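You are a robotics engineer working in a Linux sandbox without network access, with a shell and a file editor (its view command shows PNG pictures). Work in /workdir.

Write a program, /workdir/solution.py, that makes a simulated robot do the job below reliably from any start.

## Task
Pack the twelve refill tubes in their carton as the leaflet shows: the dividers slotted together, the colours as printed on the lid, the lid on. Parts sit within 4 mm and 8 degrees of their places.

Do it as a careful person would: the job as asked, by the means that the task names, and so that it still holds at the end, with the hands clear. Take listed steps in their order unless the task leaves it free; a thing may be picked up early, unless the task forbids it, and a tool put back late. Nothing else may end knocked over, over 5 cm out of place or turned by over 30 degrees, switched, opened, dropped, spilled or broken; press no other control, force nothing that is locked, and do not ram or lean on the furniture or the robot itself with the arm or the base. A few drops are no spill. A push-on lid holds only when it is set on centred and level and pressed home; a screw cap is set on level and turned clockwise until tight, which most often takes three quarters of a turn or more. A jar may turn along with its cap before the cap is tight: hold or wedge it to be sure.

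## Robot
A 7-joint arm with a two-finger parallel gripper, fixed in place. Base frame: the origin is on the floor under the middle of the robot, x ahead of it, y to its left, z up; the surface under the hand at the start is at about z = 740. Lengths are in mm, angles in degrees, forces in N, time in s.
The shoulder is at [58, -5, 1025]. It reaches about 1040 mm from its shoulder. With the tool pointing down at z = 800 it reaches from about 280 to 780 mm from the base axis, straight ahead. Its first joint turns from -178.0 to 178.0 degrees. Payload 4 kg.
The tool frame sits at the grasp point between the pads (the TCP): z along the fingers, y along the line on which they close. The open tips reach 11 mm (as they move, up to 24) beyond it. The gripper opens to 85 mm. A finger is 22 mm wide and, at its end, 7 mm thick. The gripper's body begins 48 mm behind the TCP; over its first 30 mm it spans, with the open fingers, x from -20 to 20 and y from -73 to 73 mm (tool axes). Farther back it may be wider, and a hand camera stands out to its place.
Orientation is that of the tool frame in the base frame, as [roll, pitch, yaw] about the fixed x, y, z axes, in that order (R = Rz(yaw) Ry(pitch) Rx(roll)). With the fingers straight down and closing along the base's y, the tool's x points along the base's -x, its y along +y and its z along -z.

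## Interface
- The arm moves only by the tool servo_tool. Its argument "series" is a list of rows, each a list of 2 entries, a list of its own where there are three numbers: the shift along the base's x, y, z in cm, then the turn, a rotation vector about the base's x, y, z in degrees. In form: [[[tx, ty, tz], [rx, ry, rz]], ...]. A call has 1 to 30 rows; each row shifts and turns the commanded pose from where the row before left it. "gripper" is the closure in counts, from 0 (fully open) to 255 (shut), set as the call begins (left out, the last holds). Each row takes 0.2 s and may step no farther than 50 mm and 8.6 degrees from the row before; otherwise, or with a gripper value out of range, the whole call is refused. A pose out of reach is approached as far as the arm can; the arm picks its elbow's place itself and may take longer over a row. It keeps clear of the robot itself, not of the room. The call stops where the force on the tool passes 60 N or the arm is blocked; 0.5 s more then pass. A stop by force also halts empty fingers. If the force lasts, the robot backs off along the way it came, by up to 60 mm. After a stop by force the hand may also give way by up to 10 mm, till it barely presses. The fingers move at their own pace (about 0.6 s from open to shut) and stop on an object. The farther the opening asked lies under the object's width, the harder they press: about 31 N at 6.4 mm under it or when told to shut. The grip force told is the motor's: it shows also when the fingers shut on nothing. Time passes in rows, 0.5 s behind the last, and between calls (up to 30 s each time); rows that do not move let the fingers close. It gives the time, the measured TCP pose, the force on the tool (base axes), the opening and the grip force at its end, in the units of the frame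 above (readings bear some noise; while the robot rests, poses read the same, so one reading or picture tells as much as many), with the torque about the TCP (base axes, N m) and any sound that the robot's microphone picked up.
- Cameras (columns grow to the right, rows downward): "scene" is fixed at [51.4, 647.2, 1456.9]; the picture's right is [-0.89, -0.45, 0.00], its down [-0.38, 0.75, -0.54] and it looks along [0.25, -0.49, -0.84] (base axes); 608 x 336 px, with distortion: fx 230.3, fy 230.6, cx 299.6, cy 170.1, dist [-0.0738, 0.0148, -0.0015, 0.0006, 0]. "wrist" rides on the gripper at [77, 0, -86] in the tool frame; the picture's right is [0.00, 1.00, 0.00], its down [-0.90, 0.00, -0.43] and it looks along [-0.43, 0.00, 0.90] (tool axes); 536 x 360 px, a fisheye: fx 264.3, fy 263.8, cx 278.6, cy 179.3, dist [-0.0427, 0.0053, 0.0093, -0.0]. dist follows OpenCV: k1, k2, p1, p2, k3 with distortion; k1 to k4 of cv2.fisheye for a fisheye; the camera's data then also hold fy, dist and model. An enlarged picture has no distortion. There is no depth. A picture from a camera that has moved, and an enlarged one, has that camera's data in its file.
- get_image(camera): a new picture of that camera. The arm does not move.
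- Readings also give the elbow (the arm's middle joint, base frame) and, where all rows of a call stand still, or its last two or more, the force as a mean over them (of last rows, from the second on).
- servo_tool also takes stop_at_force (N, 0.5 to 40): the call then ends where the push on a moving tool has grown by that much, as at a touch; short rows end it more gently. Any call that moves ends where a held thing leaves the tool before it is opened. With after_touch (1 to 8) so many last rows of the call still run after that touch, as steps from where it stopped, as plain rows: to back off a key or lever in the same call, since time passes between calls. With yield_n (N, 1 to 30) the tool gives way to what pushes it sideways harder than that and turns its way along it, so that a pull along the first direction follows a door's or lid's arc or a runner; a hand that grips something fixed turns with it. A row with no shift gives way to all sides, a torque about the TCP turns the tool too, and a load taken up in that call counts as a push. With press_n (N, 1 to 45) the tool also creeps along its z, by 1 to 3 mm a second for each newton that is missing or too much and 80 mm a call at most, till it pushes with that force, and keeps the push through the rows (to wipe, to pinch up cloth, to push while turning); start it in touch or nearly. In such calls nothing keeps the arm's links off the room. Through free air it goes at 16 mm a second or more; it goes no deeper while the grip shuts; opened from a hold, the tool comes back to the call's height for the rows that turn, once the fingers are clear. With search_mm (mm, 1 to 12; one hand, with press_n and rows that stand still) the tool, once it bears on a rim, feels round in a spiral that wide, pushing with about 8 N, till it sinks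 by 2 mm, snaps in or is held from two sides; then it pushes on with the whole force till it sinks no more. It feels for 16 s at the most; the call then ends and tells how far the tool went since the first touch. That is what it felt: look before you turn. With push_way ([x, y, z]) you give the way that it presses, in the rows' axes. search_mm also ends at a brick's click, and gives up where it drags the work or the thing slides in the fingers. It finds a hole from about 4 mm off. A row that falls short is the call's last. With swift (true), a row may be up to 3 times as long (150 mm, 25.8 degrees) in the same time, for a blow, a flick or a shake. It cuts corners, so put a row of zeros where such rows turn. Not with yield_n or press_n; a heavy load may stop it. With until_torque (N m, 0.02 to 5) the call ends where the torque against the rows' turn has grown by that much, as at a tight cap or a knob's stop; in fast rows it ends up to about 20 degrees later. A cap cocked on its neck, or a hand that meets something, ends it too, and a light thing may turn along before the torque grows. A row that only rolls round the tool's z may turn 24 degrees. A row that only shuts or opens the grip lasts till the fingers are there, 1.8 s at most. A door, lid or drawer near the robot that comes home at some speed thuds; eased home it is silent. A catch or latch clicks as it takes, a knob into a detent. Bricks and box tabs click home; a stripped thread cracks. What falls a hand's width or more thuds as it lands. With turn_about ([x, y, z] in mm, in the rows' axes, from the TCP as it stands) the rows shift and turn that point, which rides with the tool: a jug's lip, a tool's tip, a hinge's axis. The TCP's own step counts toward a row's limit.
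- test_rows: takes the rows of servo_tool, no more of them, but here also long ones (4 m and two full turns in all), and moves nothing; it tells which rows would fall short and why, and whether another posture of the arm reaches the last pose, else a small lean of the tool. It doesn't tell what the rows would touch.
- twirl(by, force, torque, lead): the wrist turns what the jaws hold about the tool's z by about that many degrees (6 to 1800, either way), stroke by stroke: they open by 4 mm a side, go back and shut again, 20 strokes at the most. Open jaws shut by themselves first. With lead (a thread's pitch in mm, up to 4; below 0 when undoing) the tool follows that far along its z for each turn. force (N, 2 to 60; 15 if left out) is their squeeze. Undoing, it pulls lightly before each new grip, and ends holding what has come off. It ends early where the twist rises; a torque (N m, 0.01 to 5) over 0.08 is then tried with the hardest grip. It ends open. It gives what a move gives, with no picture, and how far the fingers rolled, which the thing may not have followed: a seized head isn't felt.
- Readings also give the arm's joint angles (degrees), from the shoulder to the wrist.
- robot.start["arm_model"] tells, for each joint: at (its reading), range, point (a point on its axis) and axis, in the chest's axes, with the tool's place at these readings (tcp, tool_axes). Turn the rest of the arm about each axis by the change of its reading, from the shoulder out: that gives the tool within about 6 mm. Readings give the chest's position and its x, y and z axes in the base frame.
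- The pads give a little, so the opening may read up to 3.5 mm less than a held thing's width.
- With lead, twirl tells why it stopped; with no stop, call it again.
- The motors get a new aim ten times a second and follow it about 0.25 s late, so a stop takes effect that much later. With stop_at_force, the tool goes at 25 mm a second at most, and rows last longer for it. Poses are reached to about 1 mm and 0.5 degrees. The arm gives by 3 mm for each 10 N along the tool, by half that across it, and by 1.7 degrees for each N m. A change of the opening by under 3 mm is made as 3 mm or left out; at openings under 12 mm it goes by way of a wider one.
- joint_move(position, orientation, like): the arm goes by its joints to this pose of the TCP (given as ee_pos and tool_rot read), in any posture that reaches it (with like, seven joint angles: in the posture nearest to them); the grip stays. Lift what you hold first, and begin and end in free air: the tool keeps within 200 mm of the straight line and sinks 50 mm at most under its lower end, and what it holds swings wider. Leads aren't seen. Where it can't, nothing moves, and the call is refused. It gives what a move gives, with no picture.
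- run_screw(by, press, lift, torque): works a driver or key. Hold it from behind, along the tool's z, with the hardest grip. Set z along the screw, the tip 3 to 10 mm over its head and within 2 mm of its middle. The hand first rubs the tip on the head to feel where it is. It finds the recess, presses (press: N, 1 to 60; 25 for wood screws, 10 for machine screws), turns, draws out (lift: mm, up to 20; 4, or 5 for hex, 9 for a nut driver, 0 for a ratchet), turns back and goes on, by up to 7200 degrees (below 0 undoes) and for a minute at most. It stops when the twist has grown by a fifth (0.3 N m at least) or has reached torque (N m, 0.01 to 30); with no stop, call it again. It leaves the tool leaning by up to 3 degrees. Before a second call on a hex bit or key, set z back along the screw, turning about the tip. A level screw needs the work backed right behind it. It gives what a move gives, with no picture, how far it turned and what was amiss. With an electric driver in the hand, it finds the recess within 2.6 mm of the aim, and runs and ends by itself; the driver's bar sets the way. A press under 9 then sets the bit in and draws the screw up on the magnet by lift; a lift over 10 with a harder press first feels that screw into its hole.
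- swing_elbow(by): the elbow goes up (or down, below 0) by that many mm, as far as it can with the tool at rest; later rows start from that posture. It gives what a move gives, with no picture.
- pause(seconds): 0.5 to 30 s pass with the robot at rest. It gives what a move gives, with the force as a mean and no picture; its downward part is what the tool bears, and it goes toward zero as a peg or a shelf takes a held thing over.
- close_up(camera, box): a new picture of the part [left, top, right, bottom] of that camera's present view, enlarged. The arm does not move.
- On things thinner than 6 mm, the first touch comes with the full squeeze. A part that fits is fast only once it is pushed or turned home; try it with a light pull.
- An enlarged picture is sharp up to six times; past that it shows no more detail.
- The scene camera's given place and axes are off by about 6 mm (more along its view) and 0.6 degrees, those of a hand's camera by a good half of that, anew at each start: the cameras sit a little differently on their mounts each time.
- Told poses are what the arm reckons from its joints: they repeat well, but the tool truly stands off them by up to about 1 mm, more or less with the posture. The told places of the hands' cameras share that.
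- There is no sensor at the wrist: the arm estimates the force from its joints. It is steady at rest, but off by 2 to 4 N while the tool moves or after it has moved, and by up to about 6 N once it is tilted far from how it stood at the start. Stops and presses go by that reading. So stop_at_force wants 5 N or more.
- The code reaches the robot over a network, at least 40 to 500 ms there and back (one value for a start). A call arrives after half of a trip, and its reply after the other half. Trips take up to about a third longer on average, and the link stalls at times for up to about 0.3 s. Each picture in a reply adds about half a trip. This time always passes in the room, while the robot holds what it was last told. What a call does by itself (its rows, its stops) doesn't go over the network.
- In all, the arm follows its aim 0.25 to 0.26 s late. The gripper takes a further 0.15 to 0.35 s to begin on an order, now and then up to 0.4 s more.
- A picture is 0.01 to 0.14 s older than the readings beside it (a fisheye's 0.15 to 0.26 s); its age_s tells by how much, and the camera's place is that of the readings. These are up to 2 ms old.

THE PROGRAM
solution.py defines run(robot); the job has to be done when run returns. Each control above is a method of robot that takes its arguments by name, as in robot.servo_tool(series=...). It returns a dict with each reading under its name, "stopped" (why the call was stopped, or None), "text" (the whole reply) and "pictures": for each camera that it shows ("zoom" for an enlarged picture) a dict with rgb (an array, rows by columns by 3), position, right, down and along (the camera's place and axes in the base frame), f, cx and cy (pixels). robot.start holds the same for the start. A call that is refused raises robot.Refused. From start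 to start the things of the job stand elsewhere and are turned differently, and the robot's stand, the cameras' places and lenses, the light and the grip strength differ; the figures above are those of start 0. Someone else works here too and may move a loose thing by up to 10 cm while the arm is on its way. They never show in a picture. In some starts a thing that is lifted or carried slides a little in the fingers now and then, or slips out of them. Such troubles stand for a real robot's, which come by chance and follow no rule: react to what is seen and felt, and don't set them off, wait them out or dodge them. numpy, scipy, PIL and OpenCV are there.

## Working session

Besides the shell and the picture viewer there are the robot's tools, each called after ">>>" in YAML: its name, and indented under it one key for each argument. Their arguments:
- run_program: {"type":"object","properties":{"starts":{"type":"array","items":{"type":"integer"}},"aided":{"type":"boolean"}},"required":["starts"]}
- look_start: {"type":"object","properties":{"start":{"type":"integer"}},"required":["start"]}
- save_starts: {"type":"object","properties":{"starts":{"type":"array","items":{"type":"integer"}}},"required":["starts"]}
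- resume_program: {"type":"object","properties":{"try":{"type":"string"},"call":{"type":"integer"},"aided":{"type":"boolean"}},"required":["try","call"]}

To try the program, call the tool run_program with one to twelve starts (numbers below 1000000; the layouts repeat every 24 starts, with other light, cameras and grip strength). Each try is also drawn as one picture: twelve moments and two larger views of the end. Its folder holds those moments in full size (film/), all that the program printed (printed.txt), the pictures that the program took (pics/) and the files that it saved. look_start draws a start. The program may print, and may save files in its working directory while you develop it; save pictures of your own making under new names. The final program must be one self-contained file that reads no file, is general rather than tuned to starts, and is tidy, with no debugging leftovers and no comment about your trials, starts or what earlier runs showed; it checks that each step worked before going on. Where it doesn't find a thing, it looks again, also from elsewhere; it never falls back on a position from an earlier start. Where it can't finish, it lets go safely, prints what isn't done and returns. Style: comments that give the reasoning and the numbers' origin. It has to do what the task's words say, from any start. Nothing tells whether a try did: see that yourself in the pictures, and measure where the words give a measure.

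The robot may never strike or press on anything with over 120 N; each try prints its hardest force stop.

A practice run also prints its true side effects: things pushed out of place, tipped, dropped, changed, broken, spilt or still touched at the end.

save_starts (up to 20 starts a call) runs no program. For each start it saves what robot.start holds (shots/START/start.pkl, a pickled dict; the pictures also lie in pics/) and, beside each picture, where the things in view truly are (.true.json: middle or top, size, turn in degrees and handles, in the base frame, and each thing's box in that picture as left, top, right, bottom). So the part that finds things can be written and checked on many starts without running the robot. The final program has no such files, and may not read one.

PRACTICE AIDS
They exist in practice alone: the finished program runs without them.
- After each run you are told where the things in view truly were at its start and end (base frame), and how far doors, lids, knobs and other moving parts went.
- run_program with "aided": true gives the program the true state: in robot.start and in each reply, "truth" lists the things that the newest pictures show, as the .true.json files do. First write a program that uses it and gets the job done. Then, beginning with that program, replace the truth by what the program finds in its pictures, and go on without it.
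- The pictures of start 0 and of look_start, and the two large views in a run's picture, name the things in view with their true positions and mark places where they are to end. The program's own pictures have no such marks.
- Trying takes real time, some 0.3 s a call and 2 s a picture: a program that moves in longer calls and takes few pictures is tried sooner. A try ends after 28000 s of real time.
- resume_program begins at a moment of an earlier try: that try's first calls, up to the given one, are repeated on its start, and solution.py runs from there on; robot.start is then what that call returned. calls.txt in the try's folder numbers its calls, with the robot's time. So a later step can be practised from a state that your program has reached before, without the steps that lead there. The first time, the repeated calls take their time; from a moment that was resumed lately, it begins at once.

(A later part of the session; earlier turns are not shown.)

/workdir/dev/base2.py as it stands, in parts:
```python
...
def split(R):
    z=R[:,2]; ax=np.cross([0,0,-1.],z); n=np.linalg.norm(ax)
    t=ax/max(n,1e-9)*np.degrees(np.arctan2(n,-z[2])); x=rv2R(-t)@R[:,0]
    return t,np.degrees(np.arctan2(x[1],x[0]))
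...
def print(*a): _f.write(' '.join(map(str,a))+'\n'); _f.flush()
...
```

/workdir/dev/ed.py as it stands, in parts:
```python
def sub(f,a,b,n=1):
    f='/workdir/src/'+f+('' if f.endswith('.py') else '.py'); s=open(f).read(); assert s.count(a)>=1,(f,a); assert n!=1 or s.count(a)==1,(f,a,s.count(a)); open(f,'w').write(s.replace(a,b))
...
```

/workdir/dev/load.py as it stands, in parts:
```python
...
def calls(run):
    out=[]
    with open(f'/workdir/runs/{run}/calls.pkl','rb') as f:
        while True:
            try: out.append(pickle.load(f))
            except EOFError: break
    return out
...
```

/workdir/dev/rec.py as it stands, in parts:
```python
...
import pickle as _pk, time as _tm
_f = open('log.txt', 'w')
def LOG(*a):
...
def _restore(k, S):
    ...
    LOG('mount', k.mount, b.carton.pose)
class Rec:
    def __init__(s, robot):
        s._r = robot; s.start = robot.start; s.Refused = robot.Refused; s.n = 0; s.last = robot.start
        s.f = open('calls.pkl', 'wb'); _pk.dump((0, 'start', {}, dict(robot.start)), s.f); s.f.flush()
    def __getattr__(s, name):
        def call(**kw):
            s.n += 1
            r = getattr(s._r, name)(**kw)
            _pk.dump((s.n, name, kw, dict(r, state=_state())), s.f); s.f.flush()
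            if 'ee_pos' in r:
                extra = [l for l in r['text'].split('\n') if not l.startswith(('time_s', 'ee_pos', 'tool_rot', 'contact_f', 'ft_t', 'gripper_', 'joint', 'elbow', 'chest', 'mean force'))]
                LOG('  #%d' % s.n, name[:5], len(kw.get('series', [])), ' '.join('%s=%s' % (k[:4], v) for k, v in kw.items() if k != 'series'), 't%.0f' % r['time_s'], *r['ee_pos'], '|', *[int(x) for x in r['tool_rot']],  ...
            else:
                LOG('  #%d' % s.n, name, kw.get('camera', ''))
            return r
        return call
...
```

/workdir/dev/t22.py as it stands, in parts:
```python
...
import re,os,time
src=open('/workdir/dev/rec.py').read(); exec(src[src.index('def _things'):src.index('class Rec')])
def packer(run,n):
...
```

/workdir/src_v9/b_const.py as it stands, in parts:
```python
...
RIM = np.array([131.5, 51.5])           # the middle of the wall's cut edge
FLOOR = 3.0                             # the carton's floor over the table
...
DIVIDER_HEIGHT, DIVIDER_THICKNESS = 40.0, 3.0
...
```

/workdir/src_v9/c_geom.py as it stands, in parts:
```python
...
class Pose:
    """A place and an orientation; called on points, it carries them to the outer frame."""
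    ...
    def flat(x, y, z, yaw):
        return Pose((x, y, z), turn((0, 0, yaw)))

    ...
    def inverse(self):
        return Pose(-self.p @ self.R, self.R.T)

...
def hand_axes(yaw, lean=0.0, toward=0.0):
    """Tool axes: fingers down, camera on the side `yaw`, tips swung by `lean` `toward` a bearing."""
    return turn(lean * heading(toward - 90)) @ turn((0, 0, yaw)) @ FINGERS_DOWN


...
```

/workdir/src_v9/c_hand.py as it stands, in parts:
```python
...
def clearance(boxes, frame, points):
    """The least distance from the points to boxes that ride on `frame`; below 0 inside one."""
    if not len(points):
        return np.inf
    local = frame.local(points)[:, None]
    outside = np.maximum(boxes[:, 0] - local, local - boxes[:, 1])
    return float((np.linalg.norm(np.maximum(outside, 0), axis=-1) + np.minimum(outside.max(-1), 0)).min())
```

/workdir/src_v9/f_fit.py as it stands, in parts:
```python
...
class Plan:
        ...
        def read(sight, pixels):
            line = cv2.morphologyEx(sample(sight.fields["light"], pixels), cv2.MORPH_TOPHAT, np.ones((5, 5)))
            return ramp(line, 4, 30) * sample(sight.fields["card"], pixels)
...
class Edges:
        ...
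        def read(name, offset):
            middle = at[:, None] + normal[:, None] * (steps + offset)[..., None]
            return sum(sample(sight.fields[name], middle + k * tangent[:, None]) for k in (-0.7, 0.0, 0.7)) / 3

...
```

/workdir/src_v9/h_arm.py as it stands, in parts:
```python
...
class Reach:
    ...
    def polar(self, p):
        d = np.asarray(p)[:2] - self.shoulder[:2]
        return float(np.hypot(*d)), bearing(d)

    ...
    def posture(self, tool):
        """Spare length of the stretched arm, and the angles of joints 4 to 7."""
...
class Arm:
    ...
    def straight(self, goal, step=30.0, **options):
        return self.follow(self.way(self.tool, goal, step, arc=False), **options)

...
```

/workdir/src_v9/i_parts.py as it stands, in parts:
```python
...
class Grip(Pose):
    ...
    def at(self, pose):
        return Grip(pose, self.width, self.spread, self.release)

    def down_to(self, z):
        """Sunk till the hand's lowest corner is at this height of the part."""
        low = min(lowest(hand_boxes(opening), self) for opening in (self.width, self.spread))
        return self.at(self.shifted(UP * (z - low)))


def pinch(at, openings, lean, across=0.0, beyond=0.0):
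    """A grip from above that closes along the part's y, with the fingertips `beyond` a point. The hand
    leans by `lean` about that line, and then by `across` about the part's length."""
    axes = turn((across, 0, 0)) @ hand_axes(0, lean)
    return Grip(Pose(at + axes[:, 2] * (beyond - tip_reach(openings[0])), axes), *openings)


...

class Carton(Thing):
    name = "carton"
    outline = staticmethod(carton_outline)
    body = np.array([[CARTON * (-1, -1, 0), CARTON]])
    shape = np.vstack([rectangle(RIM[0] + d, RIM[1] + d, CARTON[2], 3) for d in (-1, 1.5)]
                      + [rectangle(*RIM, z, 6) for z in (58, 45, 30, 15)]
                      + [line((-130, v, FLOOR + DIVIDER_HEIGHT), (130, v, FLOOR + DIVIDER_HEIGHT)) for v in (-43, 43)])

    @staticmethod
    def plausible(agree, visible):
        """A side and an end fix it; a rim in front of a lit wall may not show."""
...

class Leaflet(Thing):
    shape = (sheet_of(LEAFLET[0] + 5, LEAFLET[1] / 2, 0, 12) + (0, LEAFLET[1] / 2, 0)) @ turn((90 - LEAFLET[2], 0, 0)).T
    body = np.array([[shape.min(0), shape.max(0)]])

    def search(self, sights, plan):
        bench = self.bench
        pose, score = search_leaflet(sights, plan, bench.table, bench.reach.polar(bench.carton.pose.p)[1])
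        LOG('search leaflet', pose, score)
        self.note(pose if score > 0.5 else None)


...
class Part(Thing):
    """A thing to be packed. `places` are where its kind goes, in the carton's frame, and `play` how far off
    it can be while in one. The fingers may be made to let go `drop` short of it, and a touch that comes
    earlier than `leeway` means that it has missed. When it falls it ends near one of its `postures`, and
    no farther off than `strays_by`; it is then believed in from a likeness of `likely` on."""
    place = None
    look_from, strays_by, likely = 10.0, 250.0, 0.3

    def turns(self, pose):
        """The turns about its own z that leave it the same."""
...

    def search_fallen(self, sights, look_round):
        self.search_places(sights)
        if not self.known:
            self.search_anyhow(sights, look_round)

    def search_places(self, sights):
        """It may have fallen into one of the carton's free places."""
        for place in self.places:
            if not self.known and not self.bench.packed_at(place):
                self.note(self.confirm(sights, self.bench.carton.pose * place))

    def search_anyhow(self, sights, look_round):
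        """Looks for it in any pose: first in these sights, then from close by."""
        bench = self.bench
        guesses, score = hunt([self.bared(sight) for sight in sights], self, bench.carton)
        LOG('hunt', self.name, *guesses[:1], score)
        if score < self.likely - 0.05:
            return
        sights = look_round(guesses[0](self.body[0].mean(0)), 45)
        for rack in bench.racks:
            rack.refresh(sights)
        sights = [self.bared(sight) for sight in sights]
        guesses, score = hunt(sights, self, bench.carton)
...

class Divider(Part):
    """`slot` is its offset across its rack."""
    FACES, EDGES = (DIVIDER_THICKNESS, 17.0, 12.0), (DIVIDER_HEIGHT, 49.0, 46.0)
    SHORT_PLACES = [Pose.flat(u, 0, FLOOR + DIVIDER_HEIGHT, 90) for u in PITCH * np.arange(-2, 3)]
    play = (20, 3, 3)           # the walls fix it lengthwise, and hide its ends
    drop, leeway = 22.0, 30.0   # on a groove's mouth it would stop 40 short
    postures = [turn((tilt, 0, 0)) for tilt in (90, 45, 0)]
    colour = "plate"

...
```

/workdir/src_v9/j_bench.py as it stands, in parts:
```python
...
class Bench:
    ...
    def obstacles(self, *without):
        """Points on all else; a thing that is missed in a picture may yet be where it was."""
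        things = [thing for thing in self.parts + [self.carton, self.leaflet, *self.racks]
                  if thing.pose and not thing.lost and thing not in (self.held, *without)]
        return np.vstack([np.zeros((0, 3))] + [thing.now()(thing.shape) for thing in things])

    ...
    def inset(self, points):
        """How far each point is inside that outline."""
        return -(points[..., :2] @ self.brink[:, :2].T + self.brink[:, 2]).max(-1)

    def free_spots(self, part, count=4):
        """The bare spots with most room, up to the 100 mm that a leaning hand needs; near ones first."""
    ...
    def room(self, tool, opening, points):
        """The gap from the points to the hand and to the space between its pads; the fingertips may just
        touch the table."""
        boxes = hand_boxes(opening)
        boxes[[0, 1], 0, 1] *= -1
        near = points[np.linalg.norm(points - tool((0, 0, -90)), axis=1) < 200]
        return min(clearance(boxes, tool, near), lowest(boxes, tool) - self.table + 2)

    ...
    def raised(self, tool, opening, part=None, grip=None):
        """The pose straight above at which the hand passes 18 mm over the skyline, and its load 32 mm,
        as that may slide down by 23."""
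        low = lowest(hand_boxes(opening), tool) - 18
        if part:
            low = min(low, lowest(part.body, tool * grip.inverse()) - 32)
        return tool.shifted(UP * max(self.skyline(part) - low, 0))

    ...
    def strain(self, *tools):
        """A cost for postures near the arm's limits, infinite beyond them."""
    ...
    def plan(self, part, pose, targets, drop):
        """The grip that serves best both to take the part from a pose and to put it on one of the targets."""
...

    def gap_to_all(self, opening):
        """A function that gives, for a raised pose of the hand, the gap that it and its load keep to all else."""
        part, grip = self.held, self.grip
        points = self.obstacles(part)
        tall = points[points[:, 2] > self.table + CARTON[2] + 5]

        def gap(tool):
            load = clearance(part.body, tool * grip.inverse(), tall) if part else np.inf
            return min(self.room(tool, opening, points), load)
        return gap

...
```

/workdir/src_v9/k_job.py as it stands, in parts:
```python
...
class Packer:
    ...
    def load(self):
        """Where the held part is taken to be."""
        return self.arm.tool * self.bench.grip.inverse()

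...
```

```bash
cd /workdir/dev; python3 - <<'E'
from ed import *
import re
p='/workdir/src/i_parts.py'; s=open(p).read()
a=s.index('class Carton(Thing):'); b=s.index('class Leaflet(Thing):')
carton=s[a:b]; s=s[:a]+s[b:]
carton=carton.replace('''class Carton(Thing):
    name = "carton"
''','''class Carton(Part):
    """It is only ever lifted to tip out a divider that the hand cannot get at."""
    name = "carton"
    look_from = 60.0
    LEAN = 40.0                 # of the hand that holds it, so that this ends level when the carton is tipped
''')
carton=carton.rstrip('\n')+'''

    def search_fallen(self, sights, look_round):
        """It is of use only upright, as `search` finds it."""

    def steady(self):
        return True

    def turns(self, pose):
        return (0,)

    def grips(self, pose):
        """By a long wall, near the middle, with the tips 3 mm over the grooves."""
        for x, side, yaw in product((0, -25, 25), (-1, 1), (0, 180)):
            grip = pinch((0, 0, 0), Divider.FACES, self.LEAN).down_to(FLOOR + DIVIDER_HEIGHT + 3)
            yield 0.3 * abs(x), grip.at(Pose.flat(x, side * RIM[1], 0, yaw) * grip)

    def rests(self):
        return [self.pose], []


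'''
s=s.replace('class Divider(Part):',carton+'class Divider(Part):')
s=s.replace('"""A thing to be packed. `places`','"""A thing to be handled. `places`')
open(p,'w').write(s)
sub('j_bench','''    def gap_to_all(self, opening):''','''    def pouring(self, grip, part):
        """The hand's poses that tip the carton endwise by 135 degrees over a free spot, and that spot; (None, None)
        if there is no room. The hand swings sideways, so that its wrist never comes straight."""
        carton, points, best = self.carton, self.obstacles(self.carton, part), (np.inf, None, None)
        for (rank, spot), by in product(enumerate(self.free_spots(part, 8)), (90, -90, 70, -70, 110, -110)):
            yaw, way = self.reach.polar(spot)[1] + by, []
            for lean in carton.LEAN - np.linspace(0, 135, 21):
                axes = hand_axes(yaw, lean, yaw)
                way.append(self.raised(Pose(spot + axes @ grip.R.T @ grip.p, axes), grip.width, carton, grip))
            cost = rank + self.strain(*way) + 0.2 * max(100 - self.inset(spot), 0)
            if cost < best[0] and all(self.room(tool, grip.width, points) > 15
                                      and clearance(carton.body, tool * grip.inverse(), points) > 15 for tool in way):
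                best = (cost, way, spot)
        LOG('pouring', best[0], best[2])
        return best[1:]

    def gap_to_all(self, opening):''')
E
grep -n "def pinch" -A6 ../src/i_parts.py | head -8
cat > t79.py <<'E'
from env import *
import env
exec(open('/workdir/dev/rec.py').read().split('class Rec:')[0].replace("_f = open('log.txt', 'w')","_f=sys.stdout"))
class Rb: pass
for run in sys.argv[1:]:
    with open(f'/workdir/runs/{run}/calls.pkl','rb') as f:
        st=pickle.load(f)[3]
        while True:
            r=pickle.load(f)[3]; S=r.get('state')
            if S and S['bare'] and S['held'] is not None: break
    rb=Rb(); rb.start=st; k=Packer(rb); L=LOG; LOG=lambda *a:None; _restore(k,S); b=k.bench; part=b.held; b.held=b.grip=None; part.lost=True
    g=b.plan(b.carton,b.carton.pose,[b.carton.pose],0.0)
    way,spot=b.pouring(g,part) if g else (None,None)
    LOG=L
    print(run,g and g.p,spot,spot is not None and (round(b.inset(spot)),round(cKDTree(b.obstacles(part)[:,:2]).query(spot[:2])[0])),way and [np.round(k.reach.posture(way[i])).astype(int).tolist() for i in (0,10,20)],way and way[-1].p[2].round())
E
python3 t79.py $(cd ../runs; ls -d 072_* 058_*) 2>&1 | cut -c1-220
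```

```text
24:def pinch(at, openings, lean, across=0.0, beyond=0.0):
25-    """A grip from above that closes along the part's y, with the fingertips `beyond` a point. The hand
26-    leans by `lean` about that line, and then by `across` about the part's length."""
27-    axes = turn((across, 0, 0)) @ hand_axes(0, lean)
28-    return Grip(Pose(at + axes[:, 2] * (beyond - tip_reach(openings[0])), axes), *openings)
29-
30-
plan carton P[[374.5 481.1 740.2]|[  0.    0.  134.1]] 3.746738060775505 [  0. -40.   0.] [-15.72 -51.5   71.8 ]
pouring 2.5421493789796905 [527.8  302.6  740.18]
058_start112 [-15.72 -51.5   71.8 ] [527.8  302.6  740.18] (239, 100) [[20, 27, 33, 107, 122], [105, 63, -28, 80, 83], [123, 68, -80, 105, 40]] 946.0
plan carton P[[391.9 526.7 740.2]|[ 0.   0.  49.4]] inf None None
058_start113 None None False None None
plan carton P[[469.  324.8 740.6]|[  0.    0.  128.7]] 4.7258925110586025 [  0. -40.   0.] [ 15.72 -51.5   71.8 ]
pouring 5.523395924384962 [627.51 176.2  740.63]
058_start114 [ 15.72 -51.5   71.8 ] [627.51 176.2  740.63] (220, 61) [[66, 50, 30, 99, 132], [167, 80, -29, 72, 81], [191, 86, -76, 103, 28]] 947.0
plan carton P[[354.1 399.3 740.4]|[  0.    0.  136.6]] 5.175230598349753 [  0. -40.   0.] [-15.72 -51.5   71.8 ]
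pouring 2.79066837880807 [614.18 104.49 740.36]
058_start115 [-15.72 -51.5   71.8 ] [614.18 104.49 740.36] (198, 100) [[94, 59, -29, 95, -135], [192, 86, 29, 71, -78], [214, 91, 73, 103, -23]] 946.0
plan carton P[[240.5 387.2 740.1]|[ 0.   0.  54.4]] inf None None
058_start116 None None False None None
plan carton P[[341.5 473.2 741.2]|[ 0.   0.  93.8]] 9.919954385962516 [  0. -40.   0.] [-15.72 -51.5   71.8 ]
pouring 3.615866738981006 [506.39 375.96 741.23]
058_start117 [-15.72 -51.5   71.8 ] [506.39 375.96 741.23] (222, 93) [[76, 53, -30, 98, -133], [175, 82, 29, 72, -80], [200, 88, 75, 103, -26]] 947.0
plan carton P[[524.4 464.9 739.8]|[  0.    0.  128.1]] 4.083449370023201 [  0. -40.   0.] [-15.72  51.5   71.8 ]
pouring 4.8238687589921305 [563.22 244.93 739.82]
058_start118 [-15.72  51.5   71.8 ] [563.22 244.93 739.82] (122, 78) [[98, 60, 29, 94, 136], [195, 87, -29, 71, 78], [217, 92, -73, 103, 23]] 946.0
plan carton P[[ 460.4 -510.3  740.3]|[  0.    0.  176.6]] 3.083388688133901 [  0. -40.   0.] [15.72 51.5  71.8 ]
pouring 4.744322491721601 [ 491.52 -371.06  740.28]
058_start119 [15.72 51.5  71.8 ] [ 491.52 -371.06  740.28] (121, 83) [[89, 58, -30, 96, -135], [188, 85, 29, 71, -79], [210, 90, 74, 103, -24]] 946.0
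plan carton P[[468.1 501.5 740. ]|[  0.    0.  133.3]] 3.6021767635281017 [  0. -40.   0.] [-15.72 -51.5   71.8 ]
pouring 4.194670863159496 [341.86 442.91 739.97]
058_start120 [-15.72 -51.5   71.8 ] [341.86 442.91 739.97] (156, 60) [[51, 43, 32, 100, 127], [133, 71, -28, 77, 80], [148, 75, -77, 105, 35]] 946.0
plan carton P[[351.  545.  740.7]|[  0.    0.  137.8]] 3.0360488501678535 [  0. -40.   0.] [-15.72 -51.5   71.8 ]
pouring 4.485479084867649 [557.95 331.79 740.73]
058_start121 [-15.72 -51.5   71.8 ] [557.95 331.79 740.73] (232, 100) [[62, 48, -30, 100, -131], [163, 79, 29, 73, -81], [188, 85, 77, 103, -28]] 947.0
plan carton P[[337.2 456.5 739.7]|[ 0.   0.  27.2]] 13.152881482534616 [  0. -40.   0.] [-15.72  51.5   71.8 ]
pouring 4.479923184371226 [290.9  553.15 739.68]
058_start122 [-15.72  51.5   71.8 ] [290.9  553.15 739.68] (197, 54) [[61, 48, 30, 100, 131], [163, 79, -29, 73, 81], [187, 85, -77, 103, 28]] 946.0
plan carton P[[251.4 400.7 738.9]|[ 0.  0. 63.]] inf None None
058_start123 None None False None None
plan carton P[[720.6 186.  740.3]|[ 0.   0.  88.6]] 3.5618478472987953 [  0. -40.   0.] [-15.72  51.5   71.8 ]
pouring 2.9586551601336715 [497.28 203.1  740.33]
072_start1022 [-15.72  51.5   71.8 ] [497.28 203.1  740.33] (98, 111) [[91, 58, -31, 94, -132], [167, 80, 29, 74, -77], [180, 83, 73, 105, -29]] 946.0
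plan carton P[[374.2 480.4 740.8]|[  0.    0.  134.1]] 3.752781852833328 [  0. -40.   0.] [-15.72 -51.5   71.8 ]
pouring 1.9929133516615558 [524.49 284.54 740.77]
072_start160 [-15.72 -51.5   71.8 ] [524.49 284.54 740.77] (225, 108) [[32, 34, 33, 104, 124], [115, 66, -28, 79, 82], [133, 71, -79, 105, 38]] 947.0
plan carton P[[392.  526.9 741.9]|[ 0.   0.  49.4]] inf None None
072_start161 None None False None None
plan carton P[[468.2 325.1 741. ]|[  0.    0.  128.8]] 4.72743966842607 [  0. -40.   0.] [ 15.72 -51.5   71.8 ]
pouring 6.621986768681912 [609.95 193.04 741.04]
072_start162 [ 15.72 -51.5   71.8 ] [609.95 193.04 741.04] (219, 59) [[76, 53, 30, 97, 133], [176, 82, -29, 72, 80], [200, 88, -75, 103, 26]] 947.0
plan carton P[[353.4 400.2 739.6]|[  0.    0.  136.5]] 5.174877994800289 [  0. -40.   0.] [-15.72 -51.5   71.8 ]
pouring 2.651107953095703 [630.53 107.08 739.61]
072_start163 [-15.72 -51.5   71.8 ] [630.53 107.08 739.61] (200, 110) [[79, 54, -30, 97, -134], [179, 83, 29, 72, -79], [202, 88, 75, 103, -26]] 945.0
plan carton P[[240.4 387.2 739.8]|[ 0.   0.  54.4]] inf None None
072_start164 None None False None None
plan carton P[[341.6 472.6 740.1]|[ 0.   0.  93.7]] 10.055615123847378 [  0. -40.   0.] [-15.72 -51.5   71.8 ]
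pouring 2.63839426422877 [501.31 378.98 740.12]
072_start165 [-15.72 -51.5   71.8 ] [501.31 378.98 740.12] (222, 96) [[78, 54, -30, 97, -133], [178, 82, 29, 72, -80], [201, 88, 75, 103, -26]] 946.0
plan carton P[[524.2 465.1 739.6]|[  0.    0.  128.1]] 4.091561308219943 [  0. -40.   0.] [-15.72  51.5   71.8 ]
pouring 4.817730580160141 [565.54 242.91 739.63]
072_start166 [-15.72  51.5   71.8 ] [565.54 242.91 739.63] (122, 75) [[97, 60, 29, 94, 136], [195, 87, -29, 71, 78], [216, 91, -73, 103, 23]] 946.0
plan carton P[[ 460.1 -510.6  740.1]|[  0.    0.  176.6]] 3.082677559882954 [  0. -40.   0.] [15.72 51.5  71.8 ]
pouring 4.749707243042501 [ 489.24 -372.68  740.08]
072_start167 [15.72 51.5  71.8 ] [ 489.24 -372.68  740.08] (122, 86) [[90, 58, -30, 95, -135], [188, 85, 29, 71, -79], [210, 90, 74, 103, -24]] 946.0
plan carton P[[467.5 500.6 741.3]|[  0.    0.  133.3]] 3.389581335181179 [  0. -40.   0.] [-15.72 -51.5   71.8 ]
pouring 4.077182250653744 [357.5  446.57 741.35]
072_start168 [-15.72 -51.5   71.8 ] [357.5  446.57 741.35] (170, 60) [[40, 38, 32, 102, 125], [122, 68, -28, 78, 81], [140, 73, -78, 105, 37]] 947.0
plan carton P[[351.2 545.9 740.8]|[  0.    0.  137.7]] 3.0214512476811732 [  0. -40.   0.] [-15.72 -51.5   71.8 ]
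pouring 4.4789644023001625 [559.01 331.25 740.84]
072_start169 [-15.72 -51.5   71.8 ] [559.01 331.25 740.84] (232, 102) [[62, 48, -30, 100, -131], [163, 79, 29, 73, -81], [187, 85, 77, 103, -28]] 947.0
plan carton P[[336.9 456.6 741.2]|[ 0.   0.  27.2]] 12.936497743360949 [  0. -40.   0.] [-15.72  51.5   71.8 ]
pouring 4.637199049974974 [374.98 350.64 741.19]
072_start170 [-15.72  51.5   71.8 ] [374.98 350.64 741.19] (115, 59) [[101, 62, -31, 92, -133], [176, 82, 29, 74, -76], [188, 85, 72, 105, -28]] 947.0
```

```bash
cd /workdir; ls; wc -l src/*.py; ls dev | head -150 | tr '\n' ' '; diff -rq src src_v9
```

```text
__pycache__
dev
exp
pics
runs
shots
solution.py
src
src_v1
src_v2
src_v3
src_v4
src_v5
src_v6
src_v7
src_v8
src_v9
start0
tmp
    19 src/a_head.py
    23 src/b_const.py
    98 src/c_geom.py
    41 src/c_hand.py
    66 src/d_view.py
    65 src/e_sight.py
   193 src/f_fit.py
   195 src/g_things.py
   130 src/h_arm.py
   815 src/i_parts.py
   318 src/j_bench.py
   507 src/k_job.py
  2470 total
base0.py base1.py base2.py build.sh calib0.py cam0.py clean.py drop.py drop1.py e1.py e2.py e3.py e4.py e5.py ed.py ends.py env.py final.py final_1.py final_2.py h1.sh lidput.py load.py meas.py meas2.py meas3.py mont.py multi.py orth.py rec.py resume.py sheet.py show.py show2.py slide.py slips.py st.sh story.py story.sh survey_run.py t1.py t10.py t11.py t12.py t13.py t2.py t20.py t21.py t22.py t3.py t4.py t40.py t41.py t42.py t5.py t50.py t51.py t52.py t53.py t54.py t55.py t56.py t57.py t58.py t6.py t60.py t61.py t62.py t63.py t64.py t65.py t66.py t67.py t7.py t70.py t71.py t72.py t73.py t74.py t75.py t76.py t77.py t78.py t79.py t8.py t9.py tr.py verify.py x_flat.py Files src/i_parts.py and src_v9/i_parts.py differ
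Files src/j_bench.py and src_v9/j_bench.py differ
```

```bash
cd /workdir; cat src/k_job.py
```

```text
# ---------------------------------------------------------------- the job

class Trouble(Exception):
    """A step went wrong in a way that looking and trying again may mend."""


class Impasse(Exception):
    """Nothing is left to try."""


class Packer:
    # Overviews as (radius from the shoulder, azimuth from the carton): a near and a far ring, then the fringe.
    OVERVIEWS = ((430, 0), (430, 40), (540, 35), (540, 0), (540, -35), (430, -40))
    FRINGE = ((470, -20), (470, 20), (470, -65), (470, 60), (620, -35), (620, 30), (380, -75), (380, 70))

    def __init__(self, robot):
        self.robot, self.arm = robot, Arm(robot)
        self.reach = self.arm.reach
        self.bench = Bench(self.reach)
        self.mount, self.mat = np.zeros(6), None

    # ---- moving

    def holds(self, grip):
        """The pads give, and a tube that hangs by its cap's edge reads thinner still."""
        return max(grip.width - 7, 1.2) < self.arm.opening < grip.width + 5

    def load(self):
        """Where the held part is taken to be."""
        return self.arm.tool * self.bench.grip.inverse()

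    def check_hold(self):
        """The fingers close up on a part that slips out, and the move ends there."""
        bench, part = self.bench, self.bench.held
        if part and not self.holds(bench.grip):
            part.pose, part.lost = self.load(), True
            bench.held = bench.grip = None
            raise Trouble(f"the {part.name} slipped out of the fingers")

    def travel(self, goal, exactly=True):
        """Up, across and down to the goal; for a look, wherever the arm gets to will do."""
        bench, arm = self.bench, self.arm
        for attempt in range(3):
            if attempt == 2 or arm.tangled:
                self.untangle()
            start, end = (bench.lifted(tool, arm.opening) for tool in (arm.tool, goal))
            poses = bench.way_across(arm, start, end)
            if start.p[2] > arm.tool.p[2] + 1:
                poses = arm.way(arm.tool, start, 20.0, arc=False) + poses
            if end.p[2] > goal.p[2] + 1:
                poses += arm.way(end, goal, arc=False)
            arrived = arm.follow(poses)
            self.check_hold()
            if not arrived and np.linalg.norm(arm.last["contact_force"]) > 20 or "force" in str(arm.last["stopped"]):
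                bench.headroom = TUBE_HEIGHT    # nothing that can fall on the carton stands higher
            arm.raise_elbow()
            if arrived or attempt and not exactly:
                return
        raise Trouble("the arm did not get through: " + str(arm.last["stopped"] or "out of reach"))

    def untangle(self):
        """Brings the joints back to the posture that Reach reckons with. A joint move strays by up to 200 mm
        and sinks by up to 50, so it begins near the robot and 60 mm over the leaflet's top."""
        arm, (radius, azimuth) = self.arm, self.reach.polar(self.arm.tool.p)
        LOG('UNTANGLE')
        self.rise()
        arm.straight(Pose(self.reach.point(min(radius, 540), azimuth, self.bench.table + 325), arm.tool.R))
        if arm.tool.p[2] > self.bench.table + 300:
            outlook = self.bench.outlook(540, np.clip(azimuth, -70, 70))
            arm.follow(arm.way(arm.tool, outlook))
            arm.unwind(outlook)
        self.check_hold()

    def feel(self, *goals, force=8):
        """Lines up over the first goal and feels its way through them at 20 mm/s; gives how far short it ended.
        8 N is clear of the 4 N by which the force reading strays."""
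        arm = self.arm
        arm.straight(Pose((*goals[0].p[:2], arm.tool.p[2]), goals[0].R))
        self.check_hold()
        legs = zip((arm.tool,) + goals, goals)
        arm.follow([pose for start, end in legs for pose in arm.way(start, end, 4.0, arc=False)], stop_at_force=force)
        self.check_hold()
        return float(np.linalg.norm(arm.tool.p - goals[-1].p))

    def rise(self, back=UP):
        """Backs off 20 mm, then goes up to where it passes over everything."""
        arm = self.arm
        clear = arm.tool.shifted(20 * back)
        arm.follow(arm.way(arm.tool, clear, 10.0, arc=False)
                   + arm.way(clear, self.bench.lifted(clear, arm.opening), 15.0, arc=False))
        self.check_hold()

    def let_go(self, pose):
        """Opens just enough, and leaves the part to be looked at in the pose it was meant to have."""
        bench, part, grip = self.bench, self.bench.held, self.bench.grip
        self.arm.grip(grip.release)
        bench.held = bench.grip = None
        part.pose, part.known = pose, False
        self.rise(part.approach(pose, grip))

    # ---- looking

    def look(self):
        picture = self.robot.get_image(camera="wrist")["pictures"]["wrist"]
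        sight = Sight(picture, self.arm.tool, self.arm.opening, self.mat).remount(self.mount)
        self.mat = sight.mat
        return sight

    def past_load(self, sight):
        part = self.bench.held
        return sight.without([self.load()(1.05 * box_corners(*part.body[0]))]) if part else sight

    def overview(self, radius, azimuth):
        self.travel(self.bench.outlook(radius, azimuth), exactly=False)
        return self.past_load(self.look())

    def look_round(self, point, wider=0.0):
        """Three close sights of a point, from its left, its front and its right."""
        radius, azimuth = self.reach.polar(point)
        sights = []
        for side, lean, back in ((-1, 0, 30), (0, 20, 50 + 2 * wider), (1, 0, 30)):
            spot = self.reach.point(np.clip(radius - back, 370, 640 - back), azimuth, self.bench.table + 185)
            axes = hand_axes(azimuth + 80 * side, lean, azimuth)
            self.travel(Pose(spot + side * wider * heading(azimuth + 90), axes), exactly=False)
            sights.append(self.look())
        return sights

    def watch_tubes(self, sights, point):
        """Brings the loose tubes round a point up to date, for they may have been moved into the way."""
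        plan = Plan(point, 130)
        for colour in COLOURS:
            for tube in self.bench.loose(colour)[:1]:
                tube.search(sights, plan)

    def sweep(self, thing):
        """Sights in which to look for a thing, and the point they are about: from over its last place, from
        close by if it fell, and then from ever farther overviews."""
        azimuth = self.reach.polar(self.bench.carton.pose.p)[1]
        spots, sights = [(radius, azimuth + by) for radius, by in self.FRINGE + self.OVERVIEWS], []
        if thing.pose:
            radius, toward = self.reach.polar(thing.pose.p)
            spots.sort(key=lambda spot: np.linalg.norm(self.reach.point(spot[0] + 90, spot[1], 0) - thing.pose.p))
            spots[:0] = [(min(radius - 60, 620), toward + by) for by in (-7, 7)]
        if thing.lost:
            yield self.look_round(thing.pose.p, 45), thing.pose.p
        for radius, toward in spots:
            sights.append(self.overview(radius, toward))
            if len(sights) > 1 or not thing.lost:
                yield sights[-4:], self.reach.point(radius + 130, toward, 0)

    def find(self, thing):
        """A part that is not found as it should stand is taken to have fallen, and the round is made once more."""
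        thing.lost = thing.lost or isinstance(thing, Part) and thing.pose is not None and not thing.is_ready()
        for _ in range(2):
            for sights, middle in self.sweep(thing):
                thing.search(sights, Plan(middle, 450, 2.5))
                if thing.lost:
                    thing.search_fallen(sights[-3:], self.look_round)
                if thing.known:
                    return
            thing.lost = isinstance(thing, Part) and thing.pose is not None
        raise Impasse(f"the {thing.name} was not found")

    def work_azimuth(self):
        """Which way the red and blue things on the mat lie in the scene camera's picture."""
        scene = Sight(self.robot.start["pictures"]["scene"])
        on_mat = cv2.blur(scene.fields["mat"], (25, 25)) > 0.3
        rows, columns = np.nonzero(on_mat & (np.maximum(scene.fields["red"], scene.fields["blue"]) > 0.7))
        polar = map(self.reach.polar, scene.on_level(np.column_stack([columns, rows]), TABLE + TUBE_HEIGHT / 2))
        near = [azimuth for radius, azimuth in polar if 300 < radius < 950 and abs(azimuth) < 110]
        return float(np.percentile(near, 75) if len(near) > 20 else self.reach.polar(self.arm.tool.p)[1])

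    def survey(self):
        """Finds the carton, calibrates the camera on it, and finds everything round it."""
        bench, carton = self.bench, self.bench.carton
        sights = []
        for azimuth in self.work_azimuth() + np.array([0, 35, -35, 70, -70, 105, -105]):
            sights.append(self.overview(470, azimuth))
            carton.search(sights, Plan(self.reach.point(600, azimuth, 0), 450, 2.5))
            if carton.known:
                break
        else:
            raise Impasse("the carton was not found")
        azimuth = self.reach.polar(carton.pose.p)[1]
        sights += [self.overview(radius, azimuth + by) for radius, by in self.OVERVIEWS]
        middle = self.reach.point(600, azimuth, 0)
        bench.leaflet.search(sights, Plan(middle, 500, 4.0))
        sights += self.look_round(carton.pose.p)
        self.mount, carton.pose = calibrate(sights, carton.pose)
        bench.table = carton.pose.p[2]
        sights = [sight.remount(self.mount) for sight in sights]
        LOG('mount', self.mount, carton.pose, fit(sights, carton_outline, carton.pose)[1:])
        plan = Plan(middle, 600, 2.5)
        bench.note_mat(sights, plan)
        for thing in [bench.lid, *bench.racks] + bench.tubes[::4]:
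            thing.search(sights, plan)
        LOG('unknown', [part.name for part in bench.parts if not part.known])
        if not bench.lid.known:
            self.find(bench.lid)

    # ---- taking and putting

    def choose(self, parts, place):
        """A part and a grip for it, and whether it can go straight to the place or has to be set down on the way.
        Parts that have gone astray come first. One that cannot be taken is moved to where that may go better:
        at once if it is in the carton, else when there is no other."""
        bench = self.bench
        known = sorted((part for part in parts if part.known), key=lambda part: part.rank(place))
        inside = [part for part in known if bench.carton.covers(part.corners().mean(0))]
        for group, stuck in (([part for part in known if part.astray()], inside), (known, known)):
            for part in group:
                grip = part.is_ready() and bench.plan(part, part.pose, [bench.carton.pose * place], part.drop)
                if grip:
                    return part, grip, True
            for part in group:
                for targets, drop in bench.rests(part) if bench.frees(part, np.zeros(3)) else ():
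                    grip = bench.plan(part, part.pose, targets, drop)
                    if grip:
                        return part, grip, False
            for part in stuck:
                if self.dislodge(part):
                    part.known, part.lost = False, not part.steady()
                    raise Trouble(f"the {part.name} could not be taken where it lay")
        raise Impasse(f"there is no way to take the {parts[0].name}")

    def dislodge(self, part):
        """Moves a part that cannot be taken; False if that cannot be done either. A drag slips on a sloping
        part and takes along the light rack under one, so there a push is tried first. What did not shift it
        the last time comes last."""
        bench, centre = self.bench, part.corners().mean(0)
        if isinstance(part, Tube) and part.is_ready() or isinstance(part, Divider) and part.racked:
            return False

        def drag():
            return any(self.slide(part, shift) for shift in bench.ways_out(part))

        face = part.pose.R[:, np.ptp(part.body[0], axis=0).argmin()]
        sloping = abs(face[2]) < 0.95 or bench.on_rack(part)
        in_vain = sum(np.linalg.norm(centre - earlier) < 8 for earlier in bench.stuck)
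        bench.stuck.append(centre)
        return self.shove(part) or drag() if (sloping + in_vain) % 2 else drag() or self.shove(part)

    def shove(self, part):
        """Pushes a part with the shut fingertips; False if the hand has no way there."""
        path = self.bench.best_shove(part)
        if path:
            self.arm.grip(0)
            self.travel(self.bench.raised(path[0], 0))
            self.feel(*path)
            self.rise(unit(4 * UP + unit(path[0].p - path[1].p)))
        return bool(path)

    def slide(self, part, shift):
        """Drags a part along with the shut fingertips resting on it; False if the hand has no way there."""
        bench, arm = self.bench, self.arm
        touch, stroke = bench.best_touch(part, shift)
        LOG('SLIDE', part.name, shift, stroke, touch, touch and lean_and_yaw(touch.R))
        if not touch:
            return False
        arm.grip(0)
        self.travel(bench.raised(touch, 0))
        if self.feel(touch.shifted(UP)) < 6:
            start = arm.tool.p
            arm.follow([arm.tool] * 4, press_n=7, push_way=[0, 0, -1])
            # The press and the friction each put the arm up to 2 mm off, which the next stroke makes up for.
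            for _ in range(4):
                rest = (start + stroke - arm.tool.p) * (1, 1, 0)
                if np.linalg.norm(rest) < 0.7 or np.linalg.norm(arm.last["contact_force"]) > 20:
                    break
                arm.straight(arm.tool.shifted(rest), step=4.0, press_n=7, push_way=[0, 0, -1])
            part.pose = part.pose.shifted((arm.tool.p - start) * (1, 1, 0))
        self.rise()
        return True

    def take(self, part, grip):
        """Looks at the part from above and again between the fingers, and closes them."""
        bench, arm = self.bench, self.arm
        if abs(arm.opening - grip.spread) > 2:
            arm.grip(grip.spread)
        self.travel(bench.way_in(part, part.pose, grip)[0])
        sights, expected = [self.look()], part.pose
        self.watch_tubes(sights, expected.p)
        if part.is_ready():
            part.note(part.confirm(sights, part.pose))
        if not part.known or apart(part.pose, expected) > 10:
            part.lost = not (part.known or part.steady())
            raise Trouble(f"the {part.name} was not where it had been seen")
        _, near, tool = bench.way_in(part, part.pose, grip)
        if bench.room(tool, grip.spread, bench.around(part)) < -0.5:
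            raise Trouble(f"something stood too near the {part.name}")
        # The height of a part that lies on another is less sure, so the fingers go on by 2.5 mm or till they touch.
        extra = 0.0 if part.is_ready() else np.clip(lowest(hand_boxes(grip.width), tool) - bench.table, 0, 2.5)
        short = self.feel(near, tool.shifted(extra * unit(tool.p - near.p))) - extra
        if 3 < short < part.depth_to_spare(grip):
            arm.straight(arm.tool.shifted(UP * 4))
            short = 0.0
        if short > 3 or part.is_ready() and part.has_left(self.look()):
            fault = f"the {part.name} was not between the fingers"
        else:
            arm.grip(0)
            if self.holds(grip):
                bench.held, bench.grip, part.known = part, part.settled(grip.at(part.pose.inverse() * arm.tool)), False
                for other in bench.parts:
                    if other.known and not other.is_ready():    # it may have leaned on this one
                        other.known = clearance(part.body, part.pose, other.pose(other.shape)) >= 10
                self.rise(part.approach(part.pose, grip))
                return
            fault = f"the fingers closed to {arm.opening:.0f} mm on the {part.name}"
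            arm.grip(grip.spread)
        bench.misses.append(tool)
        part.known = False
        self.rise(part.approach(part.pose, grip))
        raise Trouble(fault)

    def aim(self, part, place):
        """Brings the held part near its place, and looks at both. Gives the pose that it is to have, and how
        far short of that the fingers have to let go."""
        bench, carton = self.bench, self.bench.carton
        for _ in range(4):
            if not carton.known:
                self.find(carton)
            _, target, height = bench.best_put(part, bench.grip, [carton.pose * place], part.drop)
            if not target:
                raise Trouble(f"there is no way to put the {part.name} in as it is held")
            sights, expected, grip = [], carton.pose, bench.grip
            for _ in range(3):
                self.travel(bench.viewpoint(sights) if sights else bench.raised(target * grip, grip.width, part, grip))
                sight = self.look()
                LOG('HELD', self.robot.n, part.name, self.load())
                seen = part.in_hand(sight, self.load())
                if seen:
                    LOG('in hand', self.load().local(seen.p), turn_of(self.load().R.T @ seen.R))
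                    bench.grip = grip.at(seen.inverse() * self.arm.tool)
                sights.append(self.past_load(sight))
                # Past the lid the rim shows poorly, so the pose seen with an empty hand is kept if it still holds.
                stays = part is bench.lid and carton.stays(sights)
                carton.note(expected if stays else carton.confirm(sights, expected))
                if carton.known:
                    break
            if carton.known and apart(carton.pose, expected) < 8 and apart(bench.grip, grip) < 8:
                return carton.pose * expected.inverse() * target, height
        raise Trouble("the carton was not where it had been seen")

    def put(self, part, place):
        """Lowers the part into its place, lets go if it got there, and looks where it is."""
        bench, arm, carton = self.bench, self.arm, self.bench.carton
        target, height = self.aim(part, place)
        grip, goal = bench.grip, target * bench.grip
        # Aiming 1.5 mm low makes sure that a part which can reach the floor does.
        self.feel(goal.shifted(UP * (height or -1.5)))
        left = arm.tool.p[2] - goal.p[2]
        LOG('left', part.name, height, left)
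        arrived = left < part.leeway
        if arrived and part is bench.lid:
            # Pressed home with 25 N, under which the arm gives 7.5 mm; if it goes all the way, nothing is under it.
            arrived = not arm.straight(goal.shifted(-UP * 14), step=2.0, stop_at_force=25)
            self.check_hold()
            part.pressed = arrived
        elif arrived:
            arrived = not carton.has_left(self.past_load(self.look()))
        if not arrived:
            carton.known = False
            self.back_out(part)
            raise Trouble(f"the {part.name} missed its place, {left:.0f} mm short of home")
        self.let_go(target)
        if isinstance(part, Divider) and left > 3:
            self.tamp(target, grip)
        part.note(part.confirm([self.look()], target, FREE if part is bench.lid else None))
        part.lost = not part.known
        LOG('placed', part.known and (carton.pose * place).local(part.pose.p))

    def back_out(self, part):
        """Draws back a part that has missed. A short divider that has turned in the fingers can wedge between
        the walls and take the light carton along; it is then set back, and rocked to one side or the other."""
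        carton, stop, foot = self.bench.carton, self.arm.tool, self.load().shifted(-UP * DIVIDER_HEIGHT)
        self.rise()
        for rock in (10, -10) if part.name == "short divider" else ():
            stayed = carton.confirm([self.past_load(self.look())], carton.pose)
            if stayed and apart(stayed, carton.pose) < 8:
                return
            self.feel(stop)
            self.arm.straight(foot.nudged([0, 0, 0, 0, rock, 0]) * foot.inverse() * self.arm.tool, 2.0, stop_at_force=8)
            self.rise()

    def tamp(self, pose, grip):
        """Follows a divider that was let go early down with one of the shut fingertips."""
        self.arm.grip(0)
        self.feel(pose * Grip(grip.shifted((0, 3.5, 0)), 0, 0, 0).down_to(-2), force=15)
        self.rise()

    def set_down(self):
        """Puts the held part on the best of its resting places, else where it was taken."""
        bench, part, grip = self.bench, self.bench.held, self.bench.grip
        options = (bench.best_put(part, grip, targets, drop) for targets, drop in bench.rests(part))
        _, target, height = next((option for option in options if option[1]), (0, part.pose, 0.0))
        LOG('SET DOWN', part.name, target, height)
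        self.travel(bench.raised(target * grip, grip.width, part, grip))
        sights = [self.past_load(self.look())]
        self.watch_tubes(sights, target.p)
        rack = next((rack for rack in bench.racks
                     if rack.pose and clearance(rack.body, rack.pose, target(part.shape)) < 4), None)
        if rack:
            seat = rack.pose.inverse() * target
            rack.refresh(sights)
            if apart(rack.pose * seat, target) > 25:
                raise Trouble("the rack was not where it had been seen")
            target = rack.pose * seat
        if part is not bench.lid and clearance(part.body, target, bench.obstacles(rack)) < -1.2:
            raise Trouble(f"the spot for the {part.name} was taken")
        self.feel((target * grip).shifted(UP * (height or -1.5)))
        self.let_go(target)
        part.note(part.confirm([self.look()], target) if part.is_ready() else None)
        part.lost = not part.known

    def install(self, parts, place):
        """Brings one of these parts to the place; after a mishap it takes stock and goes on from there."""
        bench, lid = self.bench, self.bench.lid
        if bench.packed_at(place):
            return
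        parts = [part for part in parts if not part.packed]
        for _ in range(20):
            try:
                if bench.held:
                    self.set_down()
                # A falling part may have shifted the carton; a fallen lid may hide it, and is taken up first.
                hidden = lid in parts and not (lid.known and lid.steady() and not lid.astray())
                if not hidden and (not bench.carton.known or any(part.lost for part in parts)):
                    self.find(bench.carton)
                for part in parts:
                    if not part.known and (part.pose or not any(other.known for other in parts)):
                        self.find(part)
                    if part.sits(place):
                        part.packed, part.place = True, place
                        bench.forget_mishaps()
                        return
                part, grip, direct = self.choose(parts, place)
                LOG('TAKE', part.name, part.pose, direct)
                self.take(part, grip)
                if direct:
                    self.put(part, place)
            except Trouble as trouble:
                print("Again:", trouble)
        raise Impasse(f"a {parts[0].name} would not go in")

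    def inspect(self):
        """Looks at all tubes before the lid hides them, and gives those that stand off the middle of their cells.
        2.5 mm leaves 1.5 of the task's 4 to the camera's error."""
        bench, carton = self.bench, self.bench.carton
        sights = self.look_round(carton.pose.p)
        carton.note(carton.confirm(sights, carton.pose))
        if not carton.known:
            self.find(carton)
            sights = self.look_round(carton.pose.p)
        for tube in bench.tubes:
            tube.note(tube.confirm(sights, tube.now()))
            tube.packed = tube.sits(tube.place)
        LOG('inspect', [np.round(tube.off(tube.place)[:2], 1).tolist() if tube.known else None for tube in bench.tubes])
        return [tube for tube in bench.tubes if tube.packed and np.linalg.norm(tube.off(tube.place)) > 2.5]

    def pack(self):
        """In the leaflet's order: short dividers, long divider, back row, front row, lid."""
        bench = self.bench
        self.survey()
        for parts in (bench.dividers[:-1], bench.dividers[-1:]):
            for place in parts[0].places:
                self.install(parts, place)
        away = bench.carton.pose.R[:, 1] @ (bench.carton.pose.p - self.reach.shoulder)
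        cells = sorted(zip(Tube.places, bench.lid.colours), key=lambda cell: -away * cell[0].p[1])
        for rounds_left in (3, 2, 1, 0):
            for place, colour in cells:
                self.install(bench.loose(colour), place)
            askew = self.inspect()
            if not rounds_left or not askew and not bench.loose():
                break
            for tube in askew:
                self.slide(tube, (tube.now().p - tube.pose.p) * (1, 1, 0))
        if bench.loose():
            raise Impasse("the tubes would not stay in their cells")
        for tube in askew:
            print(f"Not done: a {tube.name} stays {np.linalg.norm(tube.off(tube.place)):.1f} mm off its cell's middle")
        self.install([bench.lid], Lid.places[0])

    def withdraw(self):
        """Sets down what is still held, if need be on whatever is under it, and takes the hand well clear."""
        bench = self.bench
        for _ in range(3):
            if bench.held:
                with suppress(Trouble):
                    self.set_down()
        if bench.held:
            self.feel(self.arm.tool.shifted(UP * (bench.table - lowest(bench.held.body, self.load()))))
            self.let_go(self.load())
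        self.rise()
        self.arm.straight(self.arm.tool.shifted(UP * 40))


def run(robot):
    packer = Packer(robot)
    for step in (packer.pack, packer.withdraw):
        try:
            step()
        except Exception as reason:     # whatever ends the job, the hand still has to let go and come clear
            print(f"Stopped ({type(reason).__name__}): {reason}")
    left = [part.name for part in packer.bench.parts if not part.packed]
    print("Not packed: " + ", ".join(left) if left else "Packed.")
```

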